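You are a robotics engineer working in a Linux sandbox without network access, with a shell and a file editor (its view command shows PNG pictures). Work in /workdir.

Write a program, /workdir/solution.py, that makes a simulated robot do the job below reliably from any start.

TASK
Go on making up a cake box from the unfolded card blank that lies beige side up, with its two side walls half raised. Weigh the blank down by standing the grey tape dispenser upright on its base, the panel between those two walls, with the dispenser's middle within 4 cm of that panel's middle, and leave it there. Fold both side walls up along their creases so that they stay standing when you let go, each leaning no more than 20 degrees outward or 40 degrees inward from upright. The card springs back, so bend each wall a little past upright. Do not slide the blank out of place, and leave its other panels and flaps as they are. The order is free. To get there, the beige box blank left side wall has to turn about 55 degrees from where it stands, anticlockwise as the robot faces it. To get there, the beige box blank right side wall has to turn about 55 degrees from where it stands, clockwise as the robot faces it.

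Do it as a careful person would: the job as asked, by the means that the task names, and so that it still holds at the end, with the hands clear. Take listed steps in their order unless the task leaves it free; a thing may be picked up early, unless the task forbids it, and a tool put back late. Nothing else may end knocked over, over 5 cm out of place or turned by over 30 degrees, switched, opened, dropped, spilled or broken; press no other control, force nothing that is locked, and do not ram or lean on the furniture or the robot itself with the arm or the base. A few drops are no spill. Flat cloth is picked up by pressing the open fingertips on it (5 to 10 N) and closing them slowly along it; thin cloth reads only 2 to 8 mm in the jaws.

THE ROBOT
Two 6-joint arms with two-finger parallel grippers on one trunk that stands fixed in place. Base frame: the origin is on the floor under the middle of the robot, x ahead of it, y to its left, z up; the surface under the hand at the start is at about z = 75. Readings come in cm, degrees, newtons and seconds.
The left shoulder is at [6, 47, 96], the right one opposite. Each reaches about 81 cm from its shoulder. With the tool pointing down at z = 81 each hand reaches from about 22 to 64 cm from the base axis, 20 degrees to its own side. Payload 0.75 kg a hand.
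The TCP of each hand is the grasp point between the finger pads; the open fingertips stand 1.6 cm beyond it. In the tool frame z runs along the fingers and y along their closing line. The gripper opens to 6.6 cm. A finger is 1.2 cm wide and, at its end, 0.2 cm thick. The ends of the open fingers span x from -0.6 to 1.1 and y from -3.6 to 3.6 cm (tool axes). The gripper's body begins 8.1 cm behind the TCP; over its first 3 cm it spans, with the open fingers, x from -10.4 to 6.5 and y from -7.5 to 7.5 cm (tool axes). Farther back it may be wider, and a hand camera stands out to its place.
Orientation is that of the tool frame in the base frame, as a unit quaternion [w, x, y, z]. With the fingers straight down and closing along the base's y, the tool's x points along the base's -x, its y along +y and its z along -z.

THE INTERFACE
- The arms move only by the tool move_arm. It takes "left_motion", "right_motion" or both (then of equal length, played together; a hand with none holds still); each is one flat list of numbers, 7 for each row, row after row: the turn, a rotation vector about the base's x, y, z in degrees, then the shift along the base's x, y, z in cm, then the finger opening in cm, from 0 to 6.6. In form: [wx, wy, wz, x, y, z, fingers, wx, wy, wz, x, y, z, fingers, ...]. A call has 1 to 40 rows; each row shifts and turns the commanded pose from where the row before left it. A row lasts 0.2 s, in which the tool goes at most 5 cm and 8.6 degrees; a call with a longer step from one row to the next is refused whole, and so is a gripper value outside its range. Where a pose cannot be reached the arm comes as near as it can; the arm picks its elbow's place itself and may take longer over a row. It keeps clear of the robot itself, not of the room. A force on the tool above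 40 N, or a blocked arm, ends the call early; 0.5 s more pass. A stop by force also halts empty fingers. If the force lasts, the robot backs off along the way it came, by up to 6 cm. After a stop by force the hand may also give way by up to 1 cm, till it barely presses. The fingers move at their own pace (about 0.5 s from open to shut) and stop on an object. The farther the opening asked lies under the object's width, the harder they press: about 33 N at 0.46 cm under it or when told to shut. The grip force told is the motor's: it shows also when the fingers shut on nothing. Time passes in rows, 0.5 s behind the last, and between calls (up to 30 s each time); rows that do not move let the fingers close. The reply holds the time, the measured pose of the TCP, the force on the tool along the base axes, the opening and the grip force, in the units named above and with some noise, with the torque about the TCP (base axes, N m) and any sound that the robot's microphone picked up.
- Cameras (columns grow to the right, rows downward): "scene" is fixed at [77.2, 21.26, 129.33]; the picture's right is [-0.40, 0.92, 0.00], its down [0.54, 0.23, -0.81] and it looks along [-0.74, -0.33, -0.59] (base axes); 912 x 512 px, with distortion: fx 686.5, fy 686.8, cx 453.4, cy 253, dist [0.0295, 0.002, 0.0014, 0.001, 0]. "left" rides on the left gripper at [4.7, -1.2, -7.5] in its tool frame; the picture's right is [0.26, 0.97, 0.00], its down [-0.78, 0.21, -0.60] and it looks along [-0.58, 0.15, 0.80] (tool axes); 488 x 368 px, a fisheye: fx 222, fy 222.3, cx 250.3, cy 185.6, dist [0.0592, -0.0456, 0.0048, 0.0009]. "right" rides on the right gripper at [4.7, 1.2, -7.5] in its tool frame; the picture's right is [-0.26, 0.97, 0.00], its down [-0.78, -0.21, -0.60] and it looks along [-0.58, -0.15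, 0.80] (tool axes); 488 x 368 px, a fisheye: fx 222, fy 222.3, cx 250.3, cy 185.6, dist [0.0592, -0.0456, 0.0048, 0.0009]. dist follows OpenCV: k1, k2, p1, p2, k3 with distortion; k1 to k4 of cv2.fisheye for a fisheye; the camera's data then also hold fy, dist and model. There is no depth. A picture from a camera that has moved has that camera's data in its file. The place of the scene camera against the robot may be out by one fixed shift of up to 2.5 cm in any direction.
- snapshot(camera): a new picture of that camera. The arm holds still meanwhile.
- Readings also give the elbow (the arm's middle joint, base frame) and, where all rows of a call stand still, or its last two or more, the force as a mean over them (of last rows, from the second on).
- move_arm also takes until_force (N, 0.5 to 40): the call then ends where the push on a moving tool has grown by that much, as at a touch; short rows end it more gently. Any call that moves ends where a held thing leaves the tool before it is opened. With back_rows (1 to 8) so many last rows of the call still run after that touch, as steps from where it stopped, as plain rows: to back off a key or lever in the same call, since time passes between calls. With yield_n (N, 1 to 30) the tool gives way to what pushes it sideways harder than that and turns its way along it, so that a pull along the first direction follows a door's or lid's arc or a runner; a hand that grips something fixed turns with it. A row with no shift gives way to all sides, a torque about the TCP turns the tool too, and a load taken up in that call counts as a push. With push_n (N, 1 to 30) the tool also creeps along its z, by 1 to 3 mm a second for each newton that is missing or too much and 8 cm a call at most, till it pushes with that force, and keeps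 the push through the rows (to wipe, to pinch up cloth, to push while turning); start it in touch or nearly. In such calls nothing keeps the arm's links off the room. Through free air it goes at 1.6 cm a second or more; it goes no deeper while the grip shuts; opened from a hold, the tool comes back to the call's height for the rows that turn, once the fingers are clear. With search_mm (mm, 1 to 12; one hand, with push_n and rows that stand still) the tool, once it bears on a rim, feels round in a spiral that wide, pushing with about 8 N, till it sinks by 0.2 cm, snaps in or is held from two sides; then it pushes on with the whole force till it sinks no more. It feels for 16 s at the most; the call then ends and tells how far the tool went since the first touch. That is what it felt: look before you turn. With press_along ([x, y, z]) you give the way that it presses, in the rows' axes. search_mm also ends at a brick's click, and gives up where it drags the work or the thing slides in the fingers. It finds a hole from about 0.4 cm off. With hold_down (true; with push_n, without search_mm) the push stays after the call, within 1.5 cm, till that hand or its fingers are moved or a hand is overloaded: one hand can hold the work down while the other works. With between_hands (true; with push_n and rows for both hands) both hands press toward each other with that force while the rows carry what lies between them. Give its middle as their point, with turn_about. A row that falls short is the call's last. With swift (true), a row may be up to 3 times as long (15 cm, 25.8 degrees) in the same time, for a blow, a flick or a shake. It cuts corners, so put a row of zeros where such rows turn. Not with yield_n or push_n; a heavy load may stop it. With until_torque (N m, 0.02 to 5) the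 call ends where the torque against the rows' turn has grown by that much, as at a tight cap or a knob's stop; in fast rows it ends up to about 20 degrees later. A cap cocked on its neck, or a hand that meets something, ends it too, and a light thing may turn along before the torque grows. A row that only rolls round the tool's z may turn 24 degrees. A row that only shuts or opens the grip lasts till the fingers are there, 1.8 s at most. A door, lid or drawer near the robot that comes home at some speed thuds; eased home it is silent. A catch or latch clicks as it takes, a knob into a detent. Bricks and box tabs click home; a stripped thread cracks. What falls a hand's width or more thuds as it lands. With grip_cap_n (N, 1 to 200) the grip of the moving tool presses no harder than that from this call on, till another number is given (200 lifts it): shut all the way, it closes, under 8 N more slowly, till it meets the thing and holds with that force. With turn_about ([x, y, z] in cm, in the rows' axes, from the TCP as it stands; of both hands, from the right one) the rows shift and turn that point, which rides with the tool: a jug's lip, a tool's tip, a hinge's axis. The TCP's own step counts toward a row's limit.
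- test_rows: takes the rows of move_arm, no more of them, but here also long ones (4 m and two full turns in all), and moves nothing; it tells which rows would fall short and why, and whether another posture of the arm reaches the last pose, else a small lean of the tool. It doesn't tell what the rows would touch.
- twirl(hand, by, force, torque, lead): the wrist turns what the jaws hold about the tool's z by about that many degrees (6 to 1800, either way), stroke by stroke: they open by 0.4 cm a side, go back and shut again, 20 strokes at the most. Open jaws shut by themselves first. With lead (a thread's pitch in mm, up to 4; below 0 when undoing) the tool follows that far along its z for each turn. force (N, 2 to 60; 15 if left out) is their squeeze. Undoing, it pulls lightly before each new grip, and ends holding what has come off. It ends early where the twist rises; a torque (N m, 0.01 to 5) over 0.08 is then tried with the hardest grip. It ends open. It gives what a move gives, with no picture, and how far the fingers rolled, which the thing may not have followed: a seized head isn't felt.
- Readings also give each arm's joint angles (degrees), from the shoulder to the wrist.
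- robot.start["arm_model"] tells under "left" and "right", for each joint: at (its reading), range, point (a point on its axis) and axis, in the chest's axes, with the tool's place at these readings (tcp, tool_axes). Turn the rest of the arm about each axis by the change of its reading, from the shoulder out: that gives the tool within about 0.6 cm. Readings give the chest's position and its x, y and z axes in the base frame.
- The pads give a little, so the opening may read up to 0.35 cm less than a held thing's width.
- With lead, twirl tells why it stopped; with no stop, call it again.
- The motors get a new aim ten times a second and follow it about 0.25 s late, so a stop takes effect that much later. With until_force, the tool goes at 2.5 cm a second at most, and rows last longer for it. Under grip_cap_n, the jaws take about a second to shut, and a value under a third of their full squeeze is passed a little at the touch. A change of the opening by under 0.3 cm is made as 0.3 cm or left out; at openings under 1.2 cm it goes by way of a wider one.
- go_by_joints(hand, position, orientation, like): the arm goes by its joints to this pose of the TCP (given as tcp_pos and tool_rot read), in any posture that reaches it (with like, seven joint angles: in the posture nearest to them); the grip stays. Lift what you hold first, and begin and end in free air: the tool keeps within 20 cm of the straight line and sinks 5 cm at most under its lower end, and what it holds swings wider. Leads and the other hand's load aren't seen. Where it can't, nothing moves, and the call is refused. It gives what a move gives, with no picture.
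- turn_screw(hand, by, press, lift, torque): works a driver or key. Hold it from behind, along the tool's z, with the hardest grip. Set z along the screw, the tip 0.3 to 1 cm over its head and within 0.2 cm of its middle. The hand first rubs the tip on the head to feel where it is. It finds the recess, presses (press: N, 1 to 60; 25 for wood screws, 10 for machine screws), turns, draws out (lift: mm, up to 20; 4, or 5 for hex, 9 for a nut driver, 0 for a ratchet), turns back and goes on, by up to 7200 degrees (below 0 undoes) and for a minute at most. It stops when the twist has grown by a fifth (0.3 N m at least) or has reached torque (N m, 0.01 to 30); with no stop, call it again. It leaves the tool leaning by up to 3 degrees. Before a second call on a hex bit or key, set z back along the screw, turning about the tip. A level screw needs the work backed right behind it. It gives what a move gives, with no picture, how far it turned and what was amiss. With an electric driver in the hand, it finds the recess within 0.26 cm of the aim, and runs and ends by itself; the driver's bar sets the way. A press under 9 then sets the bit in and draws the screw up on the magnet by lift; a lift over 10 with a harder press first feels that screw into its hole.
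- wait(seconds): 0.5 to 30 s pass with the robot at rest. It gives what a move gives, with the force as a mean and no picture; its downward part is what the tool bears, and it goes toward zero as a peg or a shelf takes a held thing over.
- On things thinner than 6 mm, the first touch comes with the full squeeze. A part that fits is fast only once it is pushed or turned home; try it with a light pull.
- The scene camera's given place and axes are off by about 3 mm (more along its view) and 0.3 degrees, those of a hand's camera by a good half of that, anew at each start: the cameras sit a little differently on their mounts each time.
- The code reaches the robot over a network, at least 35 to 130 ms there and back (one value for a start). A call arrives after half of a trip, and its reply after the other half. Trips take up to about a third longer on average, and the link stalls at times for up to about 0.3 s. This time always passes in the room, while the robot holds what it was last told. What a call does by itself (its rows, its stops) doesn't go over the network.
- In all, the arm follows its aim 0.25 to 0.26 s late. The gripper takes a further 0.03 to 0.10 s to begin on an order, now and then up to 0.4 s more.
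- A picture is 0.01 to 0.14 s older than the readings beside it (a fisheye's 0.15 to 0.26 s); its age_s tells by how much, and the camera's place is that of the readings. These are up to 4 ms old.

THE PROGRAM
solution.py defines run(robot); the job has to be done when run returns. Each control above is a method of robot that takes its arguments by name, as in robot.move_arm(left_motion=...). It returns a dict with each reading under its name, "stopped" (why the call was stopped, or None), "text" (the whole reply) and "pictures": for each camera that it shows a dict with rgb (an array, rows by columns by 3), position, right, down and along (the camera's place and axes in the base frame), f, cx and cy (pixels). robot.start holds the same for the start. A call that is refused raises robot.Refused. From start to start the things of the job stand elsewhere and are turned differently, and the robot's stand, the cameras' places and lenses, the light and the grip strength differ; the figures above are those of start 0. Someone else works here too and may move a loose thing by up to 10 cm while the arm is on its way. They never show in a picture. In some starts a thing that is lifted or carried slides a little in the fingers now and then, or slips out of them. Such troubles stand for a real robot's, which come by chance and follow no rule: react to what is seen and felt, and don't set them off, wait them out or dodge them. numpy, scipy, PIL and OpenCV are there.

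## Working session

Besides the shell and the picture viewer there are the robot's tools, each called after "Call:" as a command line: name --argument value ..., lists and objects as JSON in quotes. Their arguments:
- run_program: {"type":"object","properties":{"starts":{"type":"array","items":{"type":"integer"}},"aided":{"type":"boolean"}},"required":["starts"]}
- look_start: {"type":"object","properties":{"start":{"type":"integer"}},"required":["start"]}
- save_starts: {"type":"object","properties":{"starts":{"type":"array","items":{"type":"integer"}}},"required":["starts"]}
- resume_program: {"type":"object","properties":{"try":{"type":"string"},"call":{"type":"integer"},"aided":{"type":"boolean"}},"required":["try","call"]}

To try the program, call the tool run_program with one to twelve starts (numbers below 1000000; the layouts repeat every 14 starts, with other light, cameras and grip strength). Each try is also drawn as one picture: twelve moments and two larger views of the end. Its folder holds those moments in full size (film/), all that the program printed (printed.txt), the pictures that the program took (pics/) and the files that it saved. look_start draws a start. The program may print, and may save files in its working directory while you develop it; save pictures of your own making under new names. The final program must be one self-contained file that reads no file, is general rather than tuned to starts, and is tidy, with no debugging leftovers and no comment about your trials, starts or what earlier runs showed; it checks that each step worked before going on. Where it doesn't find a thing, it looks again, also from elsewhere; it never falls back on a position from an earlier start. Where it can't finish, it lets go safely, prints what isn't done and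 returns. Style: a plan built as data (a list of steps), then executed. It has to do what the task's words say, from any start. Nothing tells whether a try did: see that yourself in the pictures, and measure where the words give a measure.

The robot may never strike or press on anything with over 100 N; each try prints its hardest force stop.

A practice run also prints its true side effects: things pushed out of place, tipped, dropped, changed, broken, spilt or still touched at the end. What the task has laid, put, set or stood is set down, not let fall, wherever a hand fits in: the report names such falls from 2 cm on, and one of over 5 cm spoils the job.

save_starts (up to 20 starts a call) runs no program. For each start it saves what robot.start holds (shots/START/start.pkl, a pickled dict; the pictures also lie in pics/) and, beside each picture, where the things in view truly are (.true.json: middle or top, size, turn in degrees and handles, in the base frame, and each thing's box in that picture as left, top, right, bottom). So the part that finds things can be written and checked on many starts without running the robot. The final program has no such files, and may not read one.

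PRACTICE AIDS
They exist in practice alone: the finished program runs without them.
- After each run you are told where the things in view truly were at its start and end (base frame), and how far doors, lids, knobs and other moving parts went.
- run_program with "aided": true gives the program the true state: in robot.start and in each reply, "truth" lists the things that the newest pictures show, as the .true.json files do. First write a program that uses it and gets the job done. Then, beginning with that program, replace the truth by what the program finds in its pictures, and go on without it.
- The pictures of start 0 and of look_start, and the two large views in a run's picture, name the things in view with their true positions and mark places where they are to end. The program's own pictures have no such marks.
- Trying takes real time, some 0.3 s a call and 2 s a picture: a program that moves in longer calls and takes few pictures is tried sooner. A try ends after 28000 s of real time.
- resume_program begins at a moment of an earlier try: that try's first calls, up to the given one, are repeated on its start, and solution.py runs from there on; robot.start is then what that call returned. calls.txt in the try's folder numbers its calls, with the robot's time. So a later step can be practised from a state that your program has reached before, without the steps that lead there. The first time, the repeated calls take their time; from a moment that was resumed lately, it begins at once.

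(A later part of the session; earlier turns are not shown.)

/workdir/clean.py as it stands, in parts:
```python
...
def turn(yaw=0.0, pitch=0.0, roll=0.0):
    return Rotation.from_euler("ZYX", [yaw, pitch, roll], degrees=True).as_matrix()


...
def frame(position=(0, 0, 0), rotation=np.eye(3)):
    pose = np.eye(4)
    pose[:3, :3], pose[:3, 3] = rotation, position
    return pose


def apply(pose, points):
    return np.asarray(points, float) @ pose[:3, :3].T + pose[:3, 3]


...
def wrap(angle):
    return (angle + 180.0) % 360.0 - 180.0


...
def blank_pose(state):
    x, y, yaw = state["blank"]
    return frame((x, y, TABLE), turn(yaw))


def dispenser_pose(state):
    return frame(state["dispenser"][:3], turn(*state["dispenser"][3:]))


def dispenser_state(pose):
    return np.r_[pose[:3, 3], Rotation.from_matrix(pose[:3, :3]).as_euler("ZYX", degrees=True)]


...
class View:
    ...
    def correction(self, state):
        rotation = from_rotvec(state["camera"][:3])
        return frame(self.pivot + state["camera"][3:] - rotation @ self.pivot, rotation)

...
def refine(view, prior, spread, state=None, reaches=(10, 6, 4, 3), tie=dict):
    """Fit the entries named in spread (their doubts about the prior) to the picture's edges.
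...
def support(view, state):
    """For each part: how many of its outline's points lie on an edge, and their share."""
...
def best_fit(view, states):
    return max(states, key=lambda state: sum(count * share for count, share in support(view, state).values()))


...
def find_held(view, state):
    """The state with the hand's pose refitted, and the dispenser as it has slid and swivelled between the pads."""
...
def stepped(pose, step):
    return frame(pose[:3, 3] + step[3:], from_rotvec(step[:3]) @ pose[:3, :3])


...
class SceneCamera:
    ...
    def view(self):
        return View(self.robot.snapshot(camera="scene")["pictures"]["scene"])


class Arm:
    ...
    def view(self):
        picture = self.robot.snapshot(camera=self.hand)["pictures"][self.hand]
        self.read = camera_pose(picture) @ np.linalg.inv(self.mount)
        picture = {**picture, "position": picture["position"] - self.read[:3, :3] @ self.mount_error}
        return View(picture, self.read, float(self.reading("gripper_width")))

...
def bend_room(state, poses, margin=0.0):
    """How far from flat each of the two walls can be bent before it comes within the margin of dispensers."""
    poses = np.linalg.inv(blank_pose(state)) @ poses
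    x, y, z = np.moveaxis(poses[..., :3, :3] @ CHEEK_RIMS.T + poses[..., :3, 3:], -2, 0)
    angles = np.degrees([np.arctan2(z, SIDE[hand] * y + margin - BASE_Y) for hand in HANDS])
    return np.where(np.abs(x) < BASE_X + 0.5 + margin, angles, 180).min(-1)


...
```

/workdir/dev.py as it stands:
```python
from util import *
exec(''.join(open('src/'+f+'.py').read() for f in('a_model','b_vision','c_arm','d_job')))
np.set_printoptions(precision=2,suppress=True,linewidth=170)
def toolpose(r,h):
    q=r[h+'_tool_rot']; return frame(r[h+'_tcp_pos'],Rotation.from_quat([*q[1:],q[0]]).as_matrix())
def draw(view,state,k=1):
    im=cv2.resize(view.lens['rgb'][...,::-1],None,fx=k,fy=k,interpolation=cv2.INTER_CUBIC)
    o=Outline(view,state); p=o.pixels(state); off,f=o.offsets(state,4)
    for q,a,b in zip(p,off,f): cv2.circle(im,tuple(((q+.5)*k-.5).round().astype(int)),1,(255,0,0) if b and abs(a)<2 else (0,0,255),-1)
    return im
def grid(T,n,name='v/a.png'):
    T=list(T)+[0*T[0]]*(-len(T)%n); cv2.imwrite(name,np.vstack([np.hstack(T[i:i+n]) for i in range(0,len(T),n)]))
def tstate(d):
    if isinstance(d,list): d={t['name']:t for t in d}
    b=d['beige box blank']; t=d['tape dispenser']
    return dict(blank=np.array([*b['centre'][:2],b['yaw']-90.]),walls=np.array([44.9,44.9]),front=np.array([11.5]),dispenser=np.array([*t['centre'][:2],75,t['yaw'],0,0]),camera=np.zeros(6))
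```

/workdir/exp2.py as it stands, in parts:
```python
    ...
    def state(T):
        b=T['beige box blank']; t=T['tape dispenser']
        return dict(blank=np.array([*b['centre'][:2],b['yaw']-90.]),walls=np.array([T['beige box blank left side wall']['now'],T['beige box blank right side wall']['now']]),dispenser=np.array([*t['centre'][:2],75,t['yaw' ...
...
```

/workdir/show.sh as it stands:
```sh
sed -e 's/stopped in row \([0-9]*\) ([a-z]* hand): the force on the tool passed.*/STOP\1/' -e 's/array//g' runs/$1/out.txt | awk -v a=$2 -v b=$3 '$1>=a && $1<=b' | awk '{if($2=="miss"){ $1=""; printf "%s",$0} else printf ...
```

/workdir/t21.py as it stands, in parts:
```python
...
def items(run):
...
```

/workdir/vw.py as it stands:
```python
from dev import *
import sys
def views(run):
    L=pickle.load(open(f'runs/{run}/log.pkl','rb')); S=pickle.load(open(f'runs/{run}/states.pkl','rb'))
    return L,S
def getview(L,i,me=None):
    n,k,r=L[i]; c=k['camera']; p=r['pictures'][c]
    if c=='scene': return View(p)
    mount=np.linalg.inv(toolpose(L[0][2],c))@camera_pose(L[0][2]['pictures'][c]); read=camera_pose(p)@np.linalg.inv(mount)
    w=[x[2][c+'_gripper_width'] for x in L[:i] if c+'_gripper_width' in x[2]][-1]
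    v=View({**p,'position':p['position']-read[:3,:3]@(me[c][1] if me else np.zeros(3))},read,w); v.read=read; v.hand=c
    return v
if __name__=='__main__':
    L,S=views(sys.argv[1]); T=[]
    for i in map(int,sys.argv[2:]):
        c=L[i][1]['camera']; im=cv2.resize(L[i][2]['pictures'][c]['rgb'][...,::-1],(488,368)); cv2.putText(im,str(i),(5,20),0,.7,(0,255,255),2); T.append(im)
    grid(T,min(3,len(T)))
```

View /workdir/runs/015_start43/film.png

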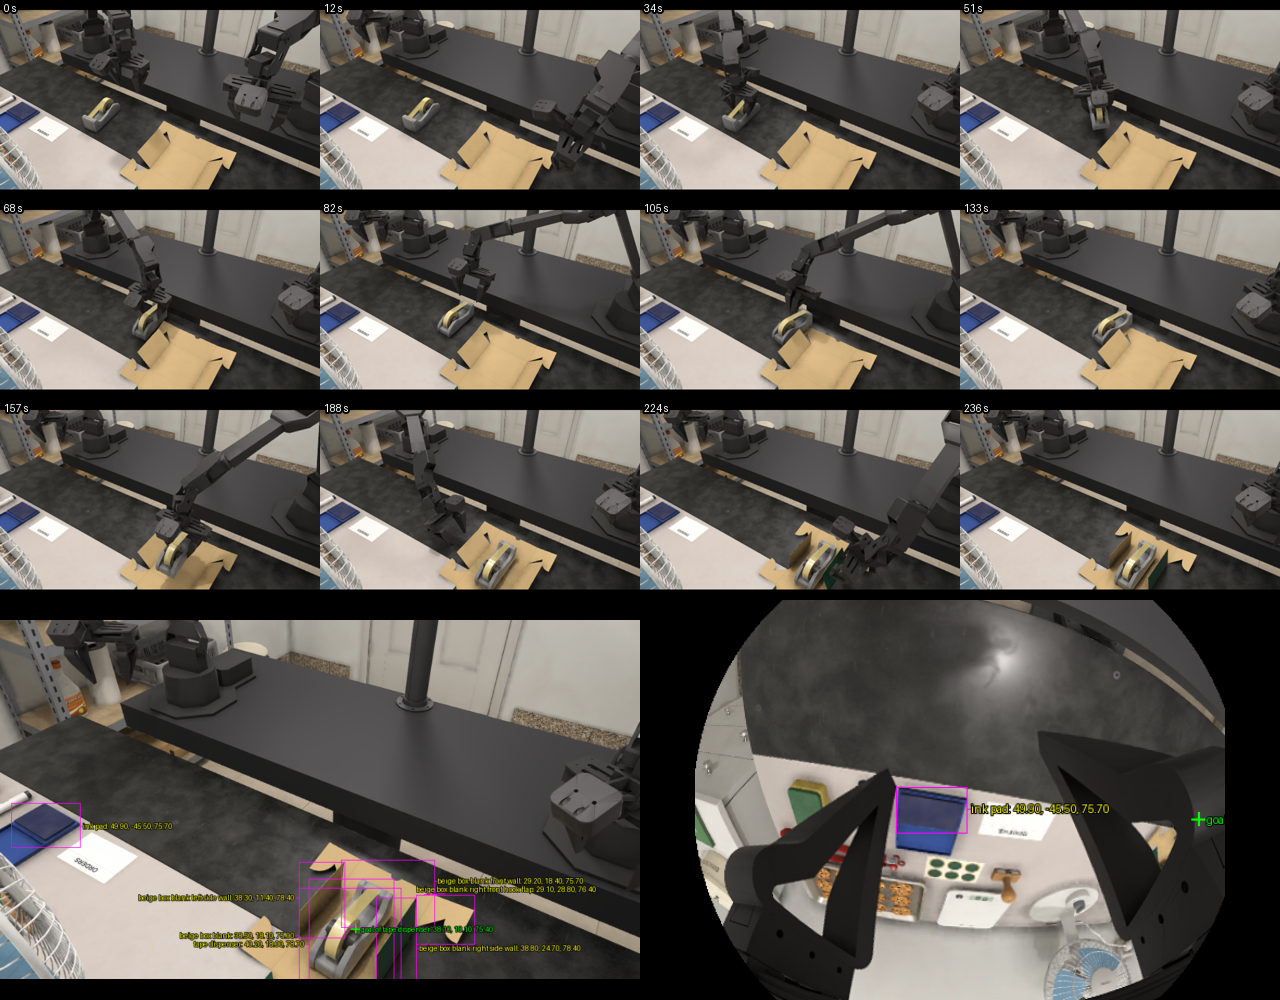

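```bash
cd /workdir && sh show.sh 015_start51 8 135 | grep -E "pick_up|survey|stopped|touch|hold|w 5.7.*miss" | cut -c1-140; grep -c . runs/015_start51/calls.txt; echo; sh show.sh 015_start49 8 50 | grep -E "pick_up|survey|stopped|touch|hold|wall|^(3[6-9]|4[0-9])" | cut -c1-170
```

```text
9 pick_up right [180. 0.] -> [-13. -18. 0. 165. 0. 0.]
19 mv r 38.1 [39.59, -9.7, 79.1] F28 -15.0 w 5.77 miss [-1.05 0.9 0.16 -0.24 -0.18 -0.99] span 50.6
20 mv r 39.5 [39.81, -9.51, 79.99] F28 -12.5 w 5.77 miss [-0.18 0.13 -0.1 -0.02 0.01 -0.1 ] span 50.6
21 mv r 40.8 [39.76, -9.66, 81.35] F17 -15.1 w 5.77 miss [-0.08 0.07 -0.16 -0.04 -0.14 -0.04] span 50.5
22 mv r 43.1 [34.84, -5.45, 82.41] F2 0.7 w 1.96 stopped in row 8 (right hand): the held thing left the tool; the commanded pose is now the 
27 touch [ 34.84 -5.21 79.73 139.88 0.54 -1.77]
31 survey {'walls': ([45., 45.]), 'blank': ([41.61, 16.49, -0.19]), 'front': ([11.5]), 'dispenser': ([ 36.14, -6.81, 74.99, 136.01, 0.09, 0.
31 pick_up right [180. 0.] -> [-13. -18. 0. -15. 0. 0.]
41 mv r 70.7 [36.13, -7.21, 78.97] F16 -16.3 w 5.77 miss [-1.24 0.84 0.11 -0.29 -0.42 -1.18] span 50.4
42 mv r 71.9 [36.45, -6.69, 80.12] F15 -14.0 w 5.77 miss [ 0.15 0.02 -0.3 0.03 0.1 -0.03] span 50.5
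43 mv r 73.5 [36.65, -6.39, 84.37] F18 -17.4 w 5.77 miss [ 0.21 -0.13 0.04 0.2 0.29 -0.04] span 51.4
44 mv r 75.4 [35.4, -5.9, 84.63] F28 -10.3 w 5.77 miss [-0.24 -0.5 0.18 0.05 0.03 0.22] span 51.1
45 mv r 77.4 [34.13, -5.17, 84.58] F6 -4.0 w 5.77 miss [-0.41 -0.3 -0.07 -0.12 0. 0.17] span 51.1
46 mv r 79.0 [33.09, -4.64, 84.22] F20 -5.0 w 5.77 miss [-0.78 0.3 0.02 -0.05 -0.22 -0.19] span 51.1
47 mv r 81.0 [32.08, -3.55, 84.63] F15 -10.6 w 5.77 miss [-0.25 0.05 0.2 0.04 0.12 0.22] span 51.4
48 mv r 82.6 [31.09, -2.94, 84.71] F16 -6.0 w 5.77 miss [-0.19 -0. -0.24 0.15 -0.03 0.3 ] span 51.4
49 mv r 84.5 [29.7, -2.43, 83.91] F20 -4.9 w 5.77 miss [-0.9 1.14 0.12 -0.14 -0.27 -0.5 ] span 51.5
50 mv r 86.5 [28.97, -1.22, 84.48] F14 -13.5 w 5.77 miss [0.24 0.22 0.24 0.24 0.18 0.07] span 51.8
51 hold [-0.23 0.18 -0.63 -0.13 -0.08 -0.09] [ 28.71 -1.21 81.54 -15.27 0.03 0.12] tcp in disp [0.15 0. 2.86] [ 0. 0. -1.]
52 mv r 89.6 [28.7, -1.53, 81.19] F6 0.5 w 5.77 miss [ 0.41 -0.29 -0.15 -0.13 -0.1 0.24] span 50.8
53 hold [-0.34 0.11 -1.08 -0.07 -0.15 -0.1 ] [ 28.47 -1.61 78.21 -15.74 -0.29 0.33] tcp in disp [0.16 0. 2.86] [ 0. 0. -1.]
54 mv r 91.9 [28.68, -1.41, 78.95] F20 -0.9 w 5.77 miss [-0.13 -0.08 -0.14 -0.09 -0.05 -0.02] span 50.9
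59 touch [ 28.55 -1.33 75.07 -15.32 -0.07 0.24]
64 pick_up left [180. 20.] -> [ 1.5 0. 0. -0. 0. 0. ]
68 survey {'walls': ([45., 45.]), 'blank': ([41.64, 16.49, -0.18]), 'front': ([11.5]), 'dispenser': ([ 26.47, -10.81, 75. , -11.91, -0.02, 0
69 pick_up right [180. 0.] -> [-13. -18. 0. 165. 0. 0.]
79 mv r 141.9 [26.54, -11.06, 79.41] F17 -17.0 w 5.77 miss [-1.01 0.56 0.34 -0.11 -0.34 -0.92] span 42.2
80 mv r 143.2 [26.74, -10.66, 80.33] F15 -15.0 w 5.77 miss [-0.35 0.25 -0.12 0.09 0.06 -0. ] span 42.5
81 mv r 144.4 [26.72, -10.69, 81.56] F17 -16.6 w 5.77 miss [-0.12 0.22 0. -0.01 -0.01 -0.07] span 42.5
82 mv r 146.4 [27.02, -9.58, 82.06] F17 -3.7 w 5.77 miss [ 0.42 -0.99 -0.61 0.03 -0.07 0.43] span 43.3
83 mv r 148.0 [27.11, -8.2, 81.45] F19 -4.2 w 5.77 miss [ 0.12 -0.32 0.19 -0.14 0.14 -0.18] span 44.6
84 mv r 149.6 [27.5, -7.17, 81.68] F20 -4.7 w 5.77 miss [ 0.68 -0.38 0.1 -0. -0. 0.05] span 45.6
85 mv r 151.3 [27.88, -6.0, 81.5] F20 -4.4 w 5.77 miss [ 0.08 -0.34 -0.27 0.12 -0. -0.13] span 46.9
86 mv r 152.9 [27.87, -4.91, 81.43] F21 -3.7 w 5.77 miss [ 0.5 0.15 0.27 -0.15 -0.08 -0.2 ] span 47.8
87 mv r 154.5 [28.41, -3.58, 81.54] F22 -4.1 w 5.77 miss [ 0.52 -0.22 -0.25 0.13 0.08 -0.09] span 49.2
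88 mv r 156.1 [28.56, -2.6, 81.62] F23 -4.8 w 5.77 miss [ 0.22 0.63 0.31 0.02 -0.11 -0.01] span 50.4
89 mv r 157.8 [28.71, -1.25, 81.46] F17 -2.8 w 5.77 miss [ 0.08 0.51 0.22 -0.09 0.07 -0.17] span 51.6
90 hold [-0.51 -1.09 -0.8 -0.3 -0.14 -0.2 ] [ 28.47 -1.42 77.59 164.82 -1.76 0.26] tcp in disp [0.2 0. 3.7] [-0.01 0. -1. ]
91 hold [-0.39 -0.87 -0.53 -0.33 -0.09 -0.22] [ 28.42 -1.34 77.58 165.1 -2.08 0.18] tcp in disp [0.19 0. 3.7 ] [-0.02 0. -1. ]
92 mv r 161.0 [28.82, -1.39, 80.04] F6 0.1 w 5.77 miss [-0.06 -0.04 0.29 0.09 -0.06 0.13] span 51.1
97 touch [ 28.63 -1.46 74.97 164.77 0.15 -0.09]
102 pick_up left [-0. 20.] -> [ 1.5 0. 0. 180. 0. 0. ]
112 mv l 197.8 [28.28, -0.92, 78.69] F27 -16.2 w 5.77 miss [ 1.72 0.87 0.24 -0.02 0.47 -1.6 ] span 49.2
113 mv l 199.2 [28.31, -1.46, 80.38] F27 -13.7 w 5.77 miss [-0.31 -0.09 -0.19 0.01 -0.07 0.09] span 49.1
114 mv l 200.9 [28.26, -1.66, 84.38] F16 -16.3 w 5.77 miss [ 0.4 0.18 0.11 -0.03 -0.25 -0.17] span 49.9
115 mv l 202.9 [31.99, 2.95, 84.85] F25 -11.9 w 5.77 miss [-0.27 -0.19 0.07 0.04 -0.02 0.3 ] span 47.1
116 mv l 204.7 [35.63, 7.35, 84.8] F26 -13.0 w 5.77 miss [-0.16 0.47 -0.01 0.01 -0. 0.25] span 45.4
117 mv l 206.5 [39.2, 11.71, 84.6] F20 -14.4 w 5.77 miss [-0.46 0.21 -0.15 -0.08 -0.03 0.05] span 43.9
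118 mv l 208.4 [42.87, 16.11, 84.46] F24 -12.9 w 5.77 miss [-0.09 0.14 0.05 -0.07 -0.01 -0.09] span 43.3
119 hold [-1.45 0.9 2.2 0.04 0.36 -0.23] [ 42.97 16.44 81.58 -179.93 2.15 0.58] tcp in disp [-0.05 -0. 2.65] [-0.32 -0. -0.95]
120 mv l 211.3 [43.06, 16.11, 81.65] F17 -1.5 w 5.77 miss [-0.64 -0.54 0.32 -0.1 -0.02 0.77] span 43.5
121 hold [-1.74 1.05 2.39 0.09 0.5 -0.26] [ 43.09 16.54 78.39 -179.73 -0.15 0.89] tcp in disp [-0.04 -0. 3.04] [-0.32 -0. -0.95]
122 mv l 213.7 [43.1, 15.85, 79.38] F8 1.7 w 5.77 miss [-0.19 -0.36 -0.42 -0. -0.14 0.08] span 43.5
128 touch [ 43.46 16.09 74.97 179.44 1.07 0.76]
158

9 pick_up right [-0. 27.] -> [ 1.5 -0.4 0.25 -168. 0. -5. ]
27 hold [ 1.94 2.99 -2.53 0.21 -0.01 0.8 ] [ 41.89 3.24 81.41 -166.69 -0.85 -3.94] tcp in disp [ 0.05 -0. 2.76] [-0.44 -0. -0.9 ]
29 hold [ 2.67 2.79 -2.76 0.18 0.06 0.66] [ 41.71 3.47 78.11 -168.2 0.43 -5.97] tcp in disp [ 0.05 -0. 2.77] [-0.45 0. -0.9 ]
32 touch [ 41.84 3.55 76.14 -168.29 0.53 -5.26]
36 look r [ 0.63 3.56 -3.69 0.19 -1. -0.27] [(144, 0.99), (28, 1.0), (33, 1.0), (95, 0.86)] rel [ 2.73 2.76 13.65] fr [6.39]
37 mv r 69.2 [40.08, -10.22, 90.23] F22 -1.2 w 6.6 miss [ 0.44 1.99 -0.43 -0.03 -0.11 0.46] span 49.0
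38 look r [ 2.27 3.43 -2.43 -0.33 -0.23 0.28] [(167, 0.94), (31, 1.0), (50, 0.96), (80, 0.99)] rel [ 4.51 12.09 15.49] fr [10.1]
38 wall ('right',) 42.5
38 push_wall ('right', np.float64(42.5), np.float64(110.10720222078514))
39 mv r 72.2 [40.59, -12.56, 83.33] F6 5.6 w 6.6 miss [ 0.43 -0.26 0.39 -0.03 -0.06 0.44] span 41.6
40 look r [ 3.06 2.52 -3.05 0.33 -0.18 0.63] [(112, 0.99), (3, 0.38), (44, 1.0), (34, 0.74)] rel [ 3.52 14.59 8.93] fr [10.94]
41 mv r 74.5 [39.91, -12.48, 77.95] F5 4.7 w 6.6 miss [ 0.17 -0.54 -0.03 -0.06 -0.23 0.02] span 41.2
42 mv r 80.0 [40.06, -4.95, 80.15] F16 3.8 w 6.6 miss [-0.32 0.09 0.19 0.08 -0.03 -0.32] span 46.4
43 mv r 82.0 [39.9, -2.44, 80.08] F20 3.4 w 6.6 miss [-0.32 -0.02 0.5 -0.09 -0.1 -0.16] span 48.0
44 mv r 85.0 [39.95, -10.79, 81.43] F18 -9.1 w 6.6 miss [ 0.32 0.29 -0.95 -0.02 0.26 -0.11] span 42.3
45 mv r 87.0 [40.13, -10.86, 88.43] F10 -9.7 w 6.6 miss [-0.21 -0.03 0.85 0.18 -0.07 0.06] span 43.5
46 mv r 88.9 [40.12, -10.91, 89.1] F18 -1.8 w 6.6 miss [ 0.13 0. -0.62 0.15 0.02 0.23] span 48.6
47 look r [ 2.32 3.5 -2.63 -0.42 -0.75 0.22] [(144, 0.97), (10, 0.67), (50, 0.96), (61, 0.94)] rel [ 4.76 13.22 14.29] fr [11.44]
47 wall ('right',) 85.0
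48 mv r 94.2 [28.44, -42.97, 97.7] F14 1.1 w 6.6 miss [ 1.17 -1.69 -0.15 0.02 0.28 0.92] span 30.2
49 mv l 98.1 [40.59, 18.81, 88.62] F17 -3.0 w 6.6 miss [ 1.33 1.33 0.23 0.09 0.1 -0.89] span 44.4
50 wall ('left',) 45.0
50 push_wall ('left', np.float64(45.0), 113.0)
```

View /workdir/runs/015_start51/film.png

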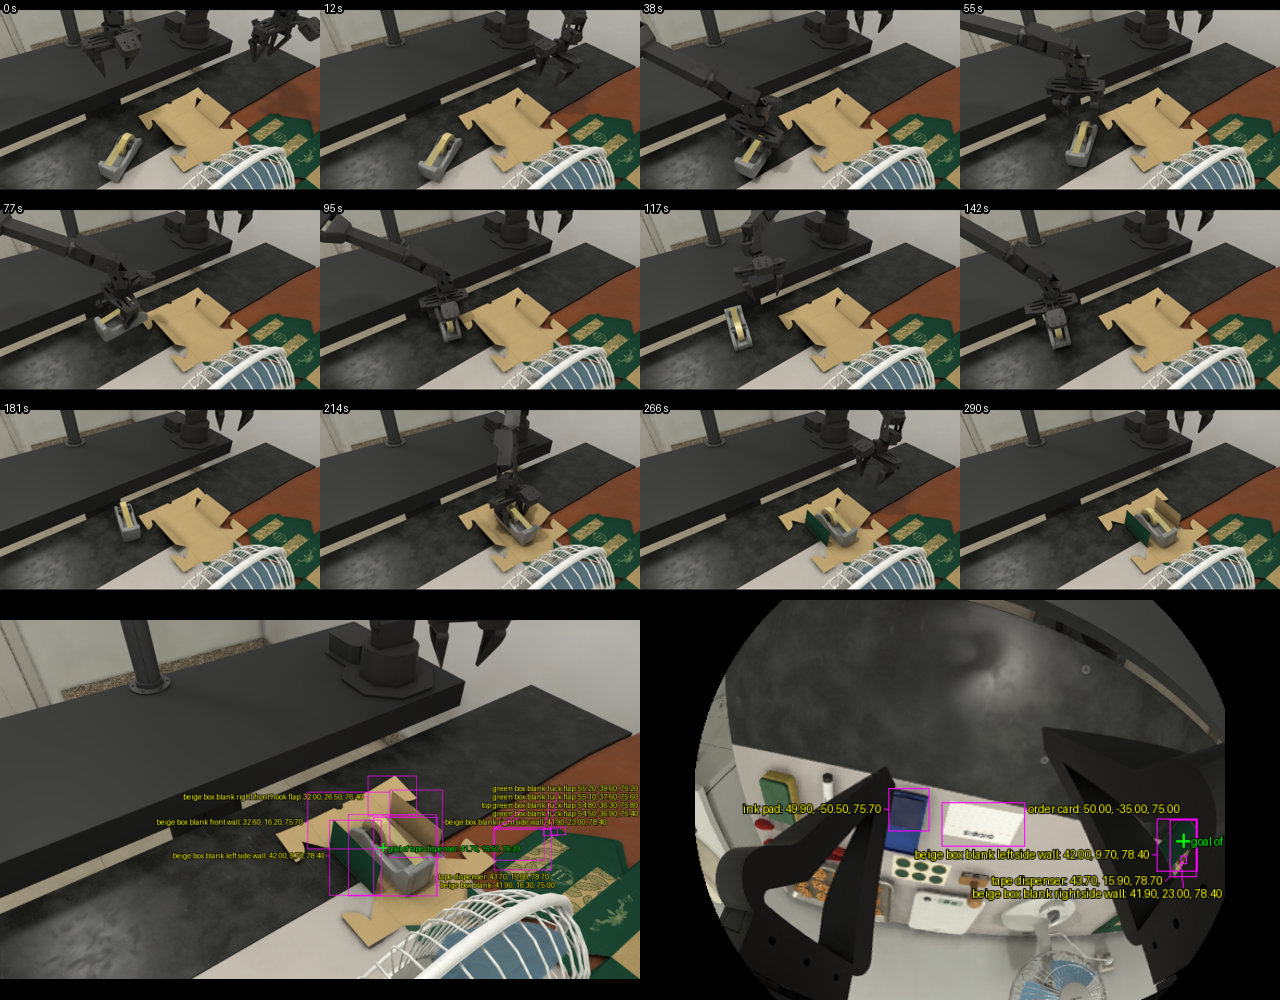

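```bash
cd /workdir && cat > t32.py <<'E'
from vw import *
L,S=views('015_start49')
for i,k,(st,arms,ih,se) in S:
    if i>=32 and 'dispenser' in st: print(i,k,dispenser_state(np.linalg.inv(blank_pose(st))@dispenser_pose(st)),bend_room(st,dispenser_pose(st)),st['blank'])
st=dict(blank=np.array([40.7,4.3,0]),dispenser=np.array([42.5,2.6,75,-169,0,0])); print(bend_room(st,dispenser_pose(st)))
E
python3 t32.py; python3 vw.py 015_start49 27 29 36 38 47 61
```

```text
32 touch_down [   1.39   -0.31    3.11 -168.11    0.43   -5.97] [107.47 114.01] [40.32  3.79 -0.09]
35 set_down [ -3.32 -31.89   0.09 -96.08   0.14   0.14] [  3.3  169.97] [40.32  3.79 -0.09]
36 look [   1.52   -0.24    0.   -168.2     0.      0.  ] [120.7 122.3] [40.32  3.79 -0.09]
38 look [   1.83   -1.48    0.02 -169.68    0.02   -0.07] [110.34 135.81] [40.32  3.79 -0.09]
38 measure_wall [   1.83   -1.48    0.02 -169.68    0.02   -0.07] [110.34 135.81] [40.32  3.79 -0.09]
40 look [   1.78   -1.52    0.03 -170.08    0.02   -0.07] [110.11 136.17] [40.32  3.79 -0.09]
44 push_wall [   1.78   -1.52    0.03 -170.08    0.02   -0.07] [110.11 136.17] [40.32  3.79 -0.09]
47 look [   1.69   -1.49    0.04 -170.7    -0.01   -0.05] [110.61 136.26] [40.32  3.79 -0.09]
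47 measure_wall [   1.69   -1.49    0.04 -170.7    -0.01   -0.05] [110.61 136.26] [40.32  3.79 -0.09]
50 look [   1.8    -1.61    0.06 -170.27   -0.02   -0.04] [109.29 136.65] [40.32  3.79 -0.09]
50 measure_wall [   1.8    -1.61    0.06 -170.27   -0.02   -0.04] [109.29 136.65] [40.32  3.79 -0.09]
52 look [   1.74   -1.74    0.09 -169.64   -0.07   -0.09] [107.49 136.95] [40.32  3.79 -0.09]
56 push_wall [   1.74   -1.74    0.09 -169.64   -0.07   -0.09] [107.49 136.95] [40.32  3.79 -0.09]
59 look [   1.69   -1.69    0.12 -169.06   -0.13   -0.11] [107.25 136.24] [40.32  3.79 -0.09]
59 measure_wall [   1.69   -1.69    0.12 -169.06   -0.13   -0.11] [107.25 136.24] [40.32  3.79 -0.09]
61 survey [   1.76   -1.77    0.14 -168.54   -0.19   -0.12] [105.35 136.36] [40.32  3.79 -0.09]
[107.73 136.93]
```

View /workdir/v/a.png

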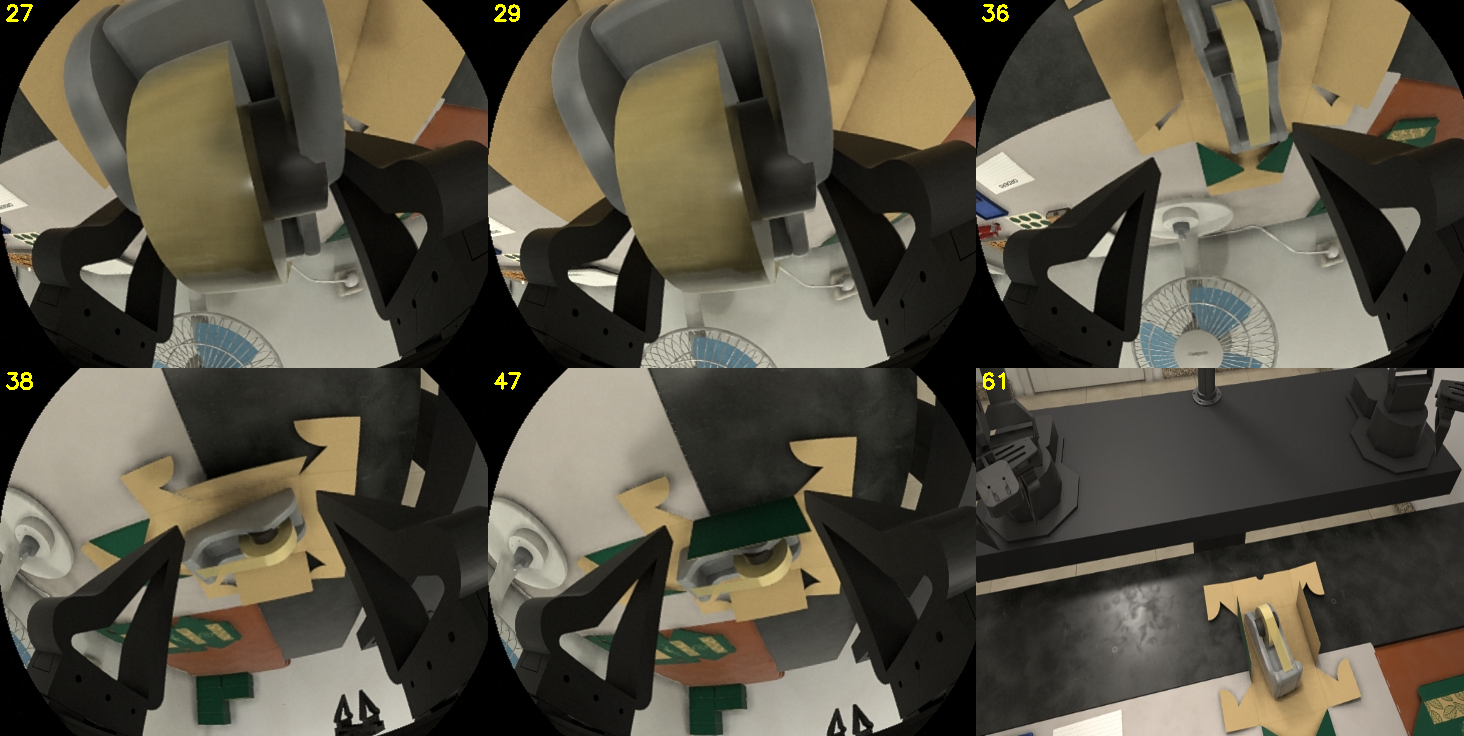

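```bash
cd /workdir && cat > t33.py <<'E'
from vw import *
run=sys.argv[1]; L,S=views(run); T=[]
for i in map(int,sys.argv[2:]):
    st,arms,ih,se=[p for n,k,p in S if n==i and k=='check_hold'][0]
    j=[m for m,(n,k,p) in enumerate(S) if n>i and k=='look'][0]
    v=getview(L,i,arms); after=S[j+1][2][1][v.hand][0]
    for e in (arms[v.hand][0],after):
        prior={**st,'camera':e,'dispenser':dispenser_state(stepped(v.read,e)@ih)}
        fit=find_held(v,prior); print(i,e,fit['camera'],fit['slide'],[(c,round(float(b),2)) for c,b in support(v,fit).values()]); T.append(draw(v,fit,2)[:560])
grid(T,2)
E
python3 t33.py 015_start49 27 29
```

```text
27 [ 3.04  1.83 -3.95  0.13  0.13  0.64] [ 1.94  2.99 -2.53  0.21 -0.01  0.8 ] [ 0.04 -0.23  0.75] [(0, 0.0), (20, 0.91), (0, 0.0), (28, 0.56)]
27 [ 0.63  3.56 -3.69  0.19 -1.   -0.27] [ 0.79  3.51 -3.25  0.17 -0.96 -0.33] [ 0.04 -0.23  0.76] [(0, 0.0), (17, 1.0), (10, 1.0), (27, 0.54)]
29 [ 1.94  2.99 -2.53  0.21 -0.01  0.8 ] [ 2.67  2.79 -2.76  0.18  0.06  0.66] [-0.   -0.01 -0.1 ] [(0, 0.0), (8, 1.0), (0, 0.0), (28, 0.56)]
29 [ 0.63  3.56 -3.69  0.19 -1.   -0.27] [ 0.67  3.44 -3.77  0.18 -0.99 -0.29] [-0.   -0.01 -0.1 ] [(0, 0.0), (7, 1.0), (1, 1.0), (28, 0.56)]
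```

View /workdir/v/a.png

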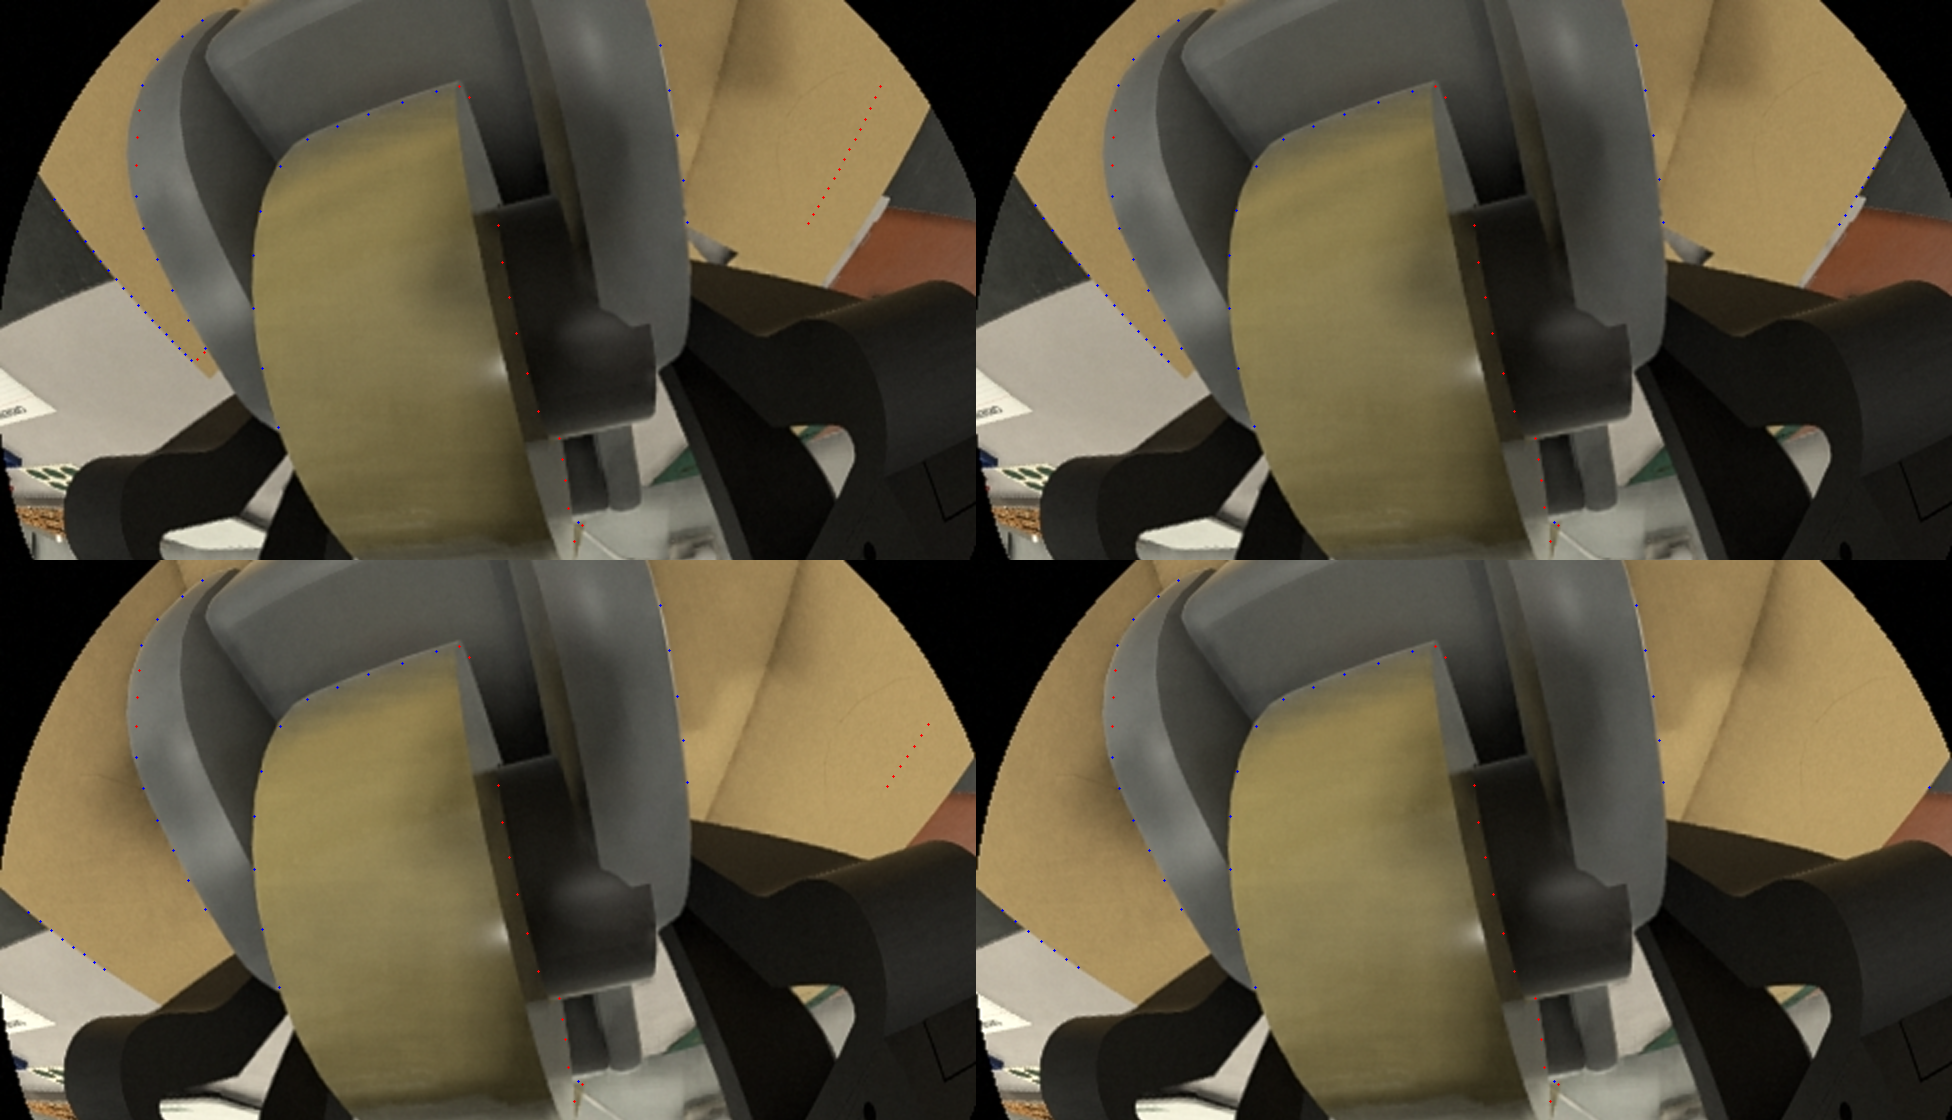

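```bash
cd /workdir && cat > t34.py <<'E'
import os; os.environ['OMP_NUM_THREADS']='1'; os.environ['OPENBLAS_NUM_THREADS']='1'
from vw import *
from multiprocessing import Pool
import glob
def variant(view,state,mode):
    held = np.linalg.inv(view.correction(state)) @ dispenser_pose(state)
    pads = apply(np.linalg.inv(held), view.pivot)
    def tie(trial):
        x, z, pitch = trial["slide"]
        slide = frame(pads + (x, 0, z), turn(0, pitch)) @ frame(-pads)
        return {**trial, "dispenser": dispenser_state(view.correction(trial) @ held @ slide)}
    fit=find_held(view,state)
    if mode==0: return fit
    prior=tie({**fit,'camera':state['camera']})
    if mode==1: return best_fit(view,[fit,refine(view,prior,{"camera": (2, 2, 2, 0.5, 0.5, 0.5)},reaches=(40,28,18,10,5),tie=tie)])
    if mode==2: return refine(view,prior,{"camera": (2, 2, 2, 0.5, 0.5, 0.5)},reaches=(40,28,18,10,5),tie=tie)
    if mode==3: return refine(view,prior,{"camera": (1.5, 1.5, 1, 0.5, 0.5, 0.4)},reaches=(40,28,18,10,5),tie=tie)
def one(run):
    L,S=views(run); out=[]
    H=[(m,n,p) for m,(n,k,p) in enumerate(S) if k=='check_hold']
    for pair in zip(H[::2],H[1::2]):
        j=[m for m,(n,k,p) in enumerate(S) if n>pair[1][1] and k=='look'][0]
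        # reference: where the dispenser was afterwards seen, against where it was thought to be
        seen=S[j+1][2][0]['dispenser']-S[j][2][0]['dispenser']
        t=[p for n,k,p in S if n>pair[1][1] and k=='touch_down'][0]; ref=t[0]['dispenser']+seen
        row=[]
        for mode in range(4):
            e=ih=None
            for m,i,(st,arms,ih0,se) in pair:
                st={a:b for a,b in st.items() if a in('blank','walls','front','dispenser')}; st.setdefault('front',np.array([11.5]))
                v=getview(L,i,arms)
                if e is None: e,ih=arms[v.hand][0],ih0
                fit=variant(v,{**st,'camera':e,'dispenser':dispenser_state(stepped(v.read,e)@ih)},mode)
                e=fit['camera']; ih=np.linalg.inv(stepped(v.read,e))@dispenser_pose(fit)
            d=fit['dispenser']-ref; row+=[d[0],d[1],wrap(d[3])]
        out.append((run,pair[0][1],np.array(row)))
    return out
if __name__=='__main__':
    runs=[r.split('/')[1] for r in sorted(glob.glob('runs/01[2-9]*/states.pkl'))]; R=sum(Pool().map(one,runs),[])
    for r in R: print(*r[:2],r[2].round(1))
    A=np.array([r[2] for r in R]); print(A.mean(0),np.sqrt((A**2).mean(0)),sep='\n')
E
time python3 t34.py
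```

```text
012_start11 27 [-0.7 -0.1 -0.7 -0.7 -0.2 -1.  -0.7 -0.2 -1.  -0.7 -0.2 -0.8]
012_start3 35 [-0.4  0.  -0.1 -0.4  0.  -0.1 -0.4 -0.   0.  -0.3 -0.1  0.4]
013_start14 31 [0.6 0.1 0.5 0.6 0.1 0.5 0.6 0.2 0.5 0.8 0.3 0. ]
013_start15 30 [-0.2 -0.1 -0.2 -0.2 -0.1 -0.2 -0.2 -0.1 -0.3 -0.2 -0.1 -0.2]
013_start15 60 [-0.   0.1 -0.3 -0.   0.1 -0.3 -0.   0.1 -0.3 -0.   0.1 -0.3]
013_start16 26 [ 0.2  0.  -1.6  0.2  0.  -1.6  0.2  0.  -1.6  0.2  0.  -1.5]
013_start19 27 [ 0.2 -0.1 -0.4  0.2 -0.1 -0.4  0.2 -0.1 -0.4  0.2 -0.1 -0.3]
014_start44 26 [ 0.3 -0.1 -0.4  0.3 -0.1 -0.4  0.3 -0.1 -0.4  0.3 -0.1 -0.4]
014_start45 27 [-0.4  0.   0.3 -0.4  0.   0.3 -0.4 -0.   0.4 -0.5 -0.1  0.5]
014_start50 26 [ 0.  -0.  -0.6  0.  -0.  -0.6  0.  -0.1 -0.6  0.  -0.  -0.5]
014_start53 44 [ 0.4 -0.1 -1.2  0.4 -0.1 -1.2  0.4 -0.2 -1.2  0.4 -0.1 -1.2]
015_start43 30 [-0.2 -0.2 -0.5 -0.2 -0.2 -0.5 -0.2 -0.2 -0.6 -0.2 -0.2 -0.5]
015_start43 84 [-0.3 -0.  -0.3 -0.3 -0.  -0.3 -0.2  0.  -0.3 -0.2  0.1 -0.4]
015_start46 27 [ 0.3 -0.1  0.1  0.3 -0.1 -0.1  0.4 -0.2 -0.6  0.4 -0.1 -0.4]
015_start48 32 [ 0.2 -0.3  0.5  0.2 -0.3  0.5  0.2 -0.3  0.5  0.2 -0.3  0.4]
015_start48 61 [ 0.1  0.1  0.   0.1  0.1  0.   0.1  0.1  0.1  0.1  0.1 -0.1]
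015_start49 27 [-0.3  1.2  1.5 -0.4  0.6  1.4 -0.4  0.6  1.4 -0.3  0.4  1.2]
015_start51 51 [-0.1  0.  -0.2 -0.1  0.  -0.2 -0.1  0.  -0.2 -0.1 -0.  -0. ]
015_start51 90 [ 0.  -0.1  0.3  0.  -0.1  0.3  0.  -0.1  0.3  0.  -0.1  0.3]
015_start51 119 [-0.1  0.  -0.1 -0.1  0.  -0.1 -0.1  0.  -0.1 -0.1  0.  -0.1]
015_start52 27 [-0.3 -0.   0.3 -0.3 -0.   0.3 -0.3 -0.1  0.4 -0.4 -0.2  0.6]
015_start54 27 [-0.1  0.3 -0.8 -0.1  0.3 -0.8 -0.1  0.3 -0.7  0.1  0.2 -0.8]
015_start55 27 [ 0.3 -0.1 -1.   0.3 -0.1 -1.   0.3 -0.2 -1.   0.3 -0.1 -0.8]
[-0.01  0.02 -0.21 -0.01 -0.01 -0.23 -0.01 -0.02 -0.24  0.   -0.03 -0.21]
[0.3  0.29 0.67 0.31 0.19 0.68 0.32 0.2  0.69 0.33 0.18 0.65]
real	1m30.419s
user	2m8.089s
sys	0m37.923s
```

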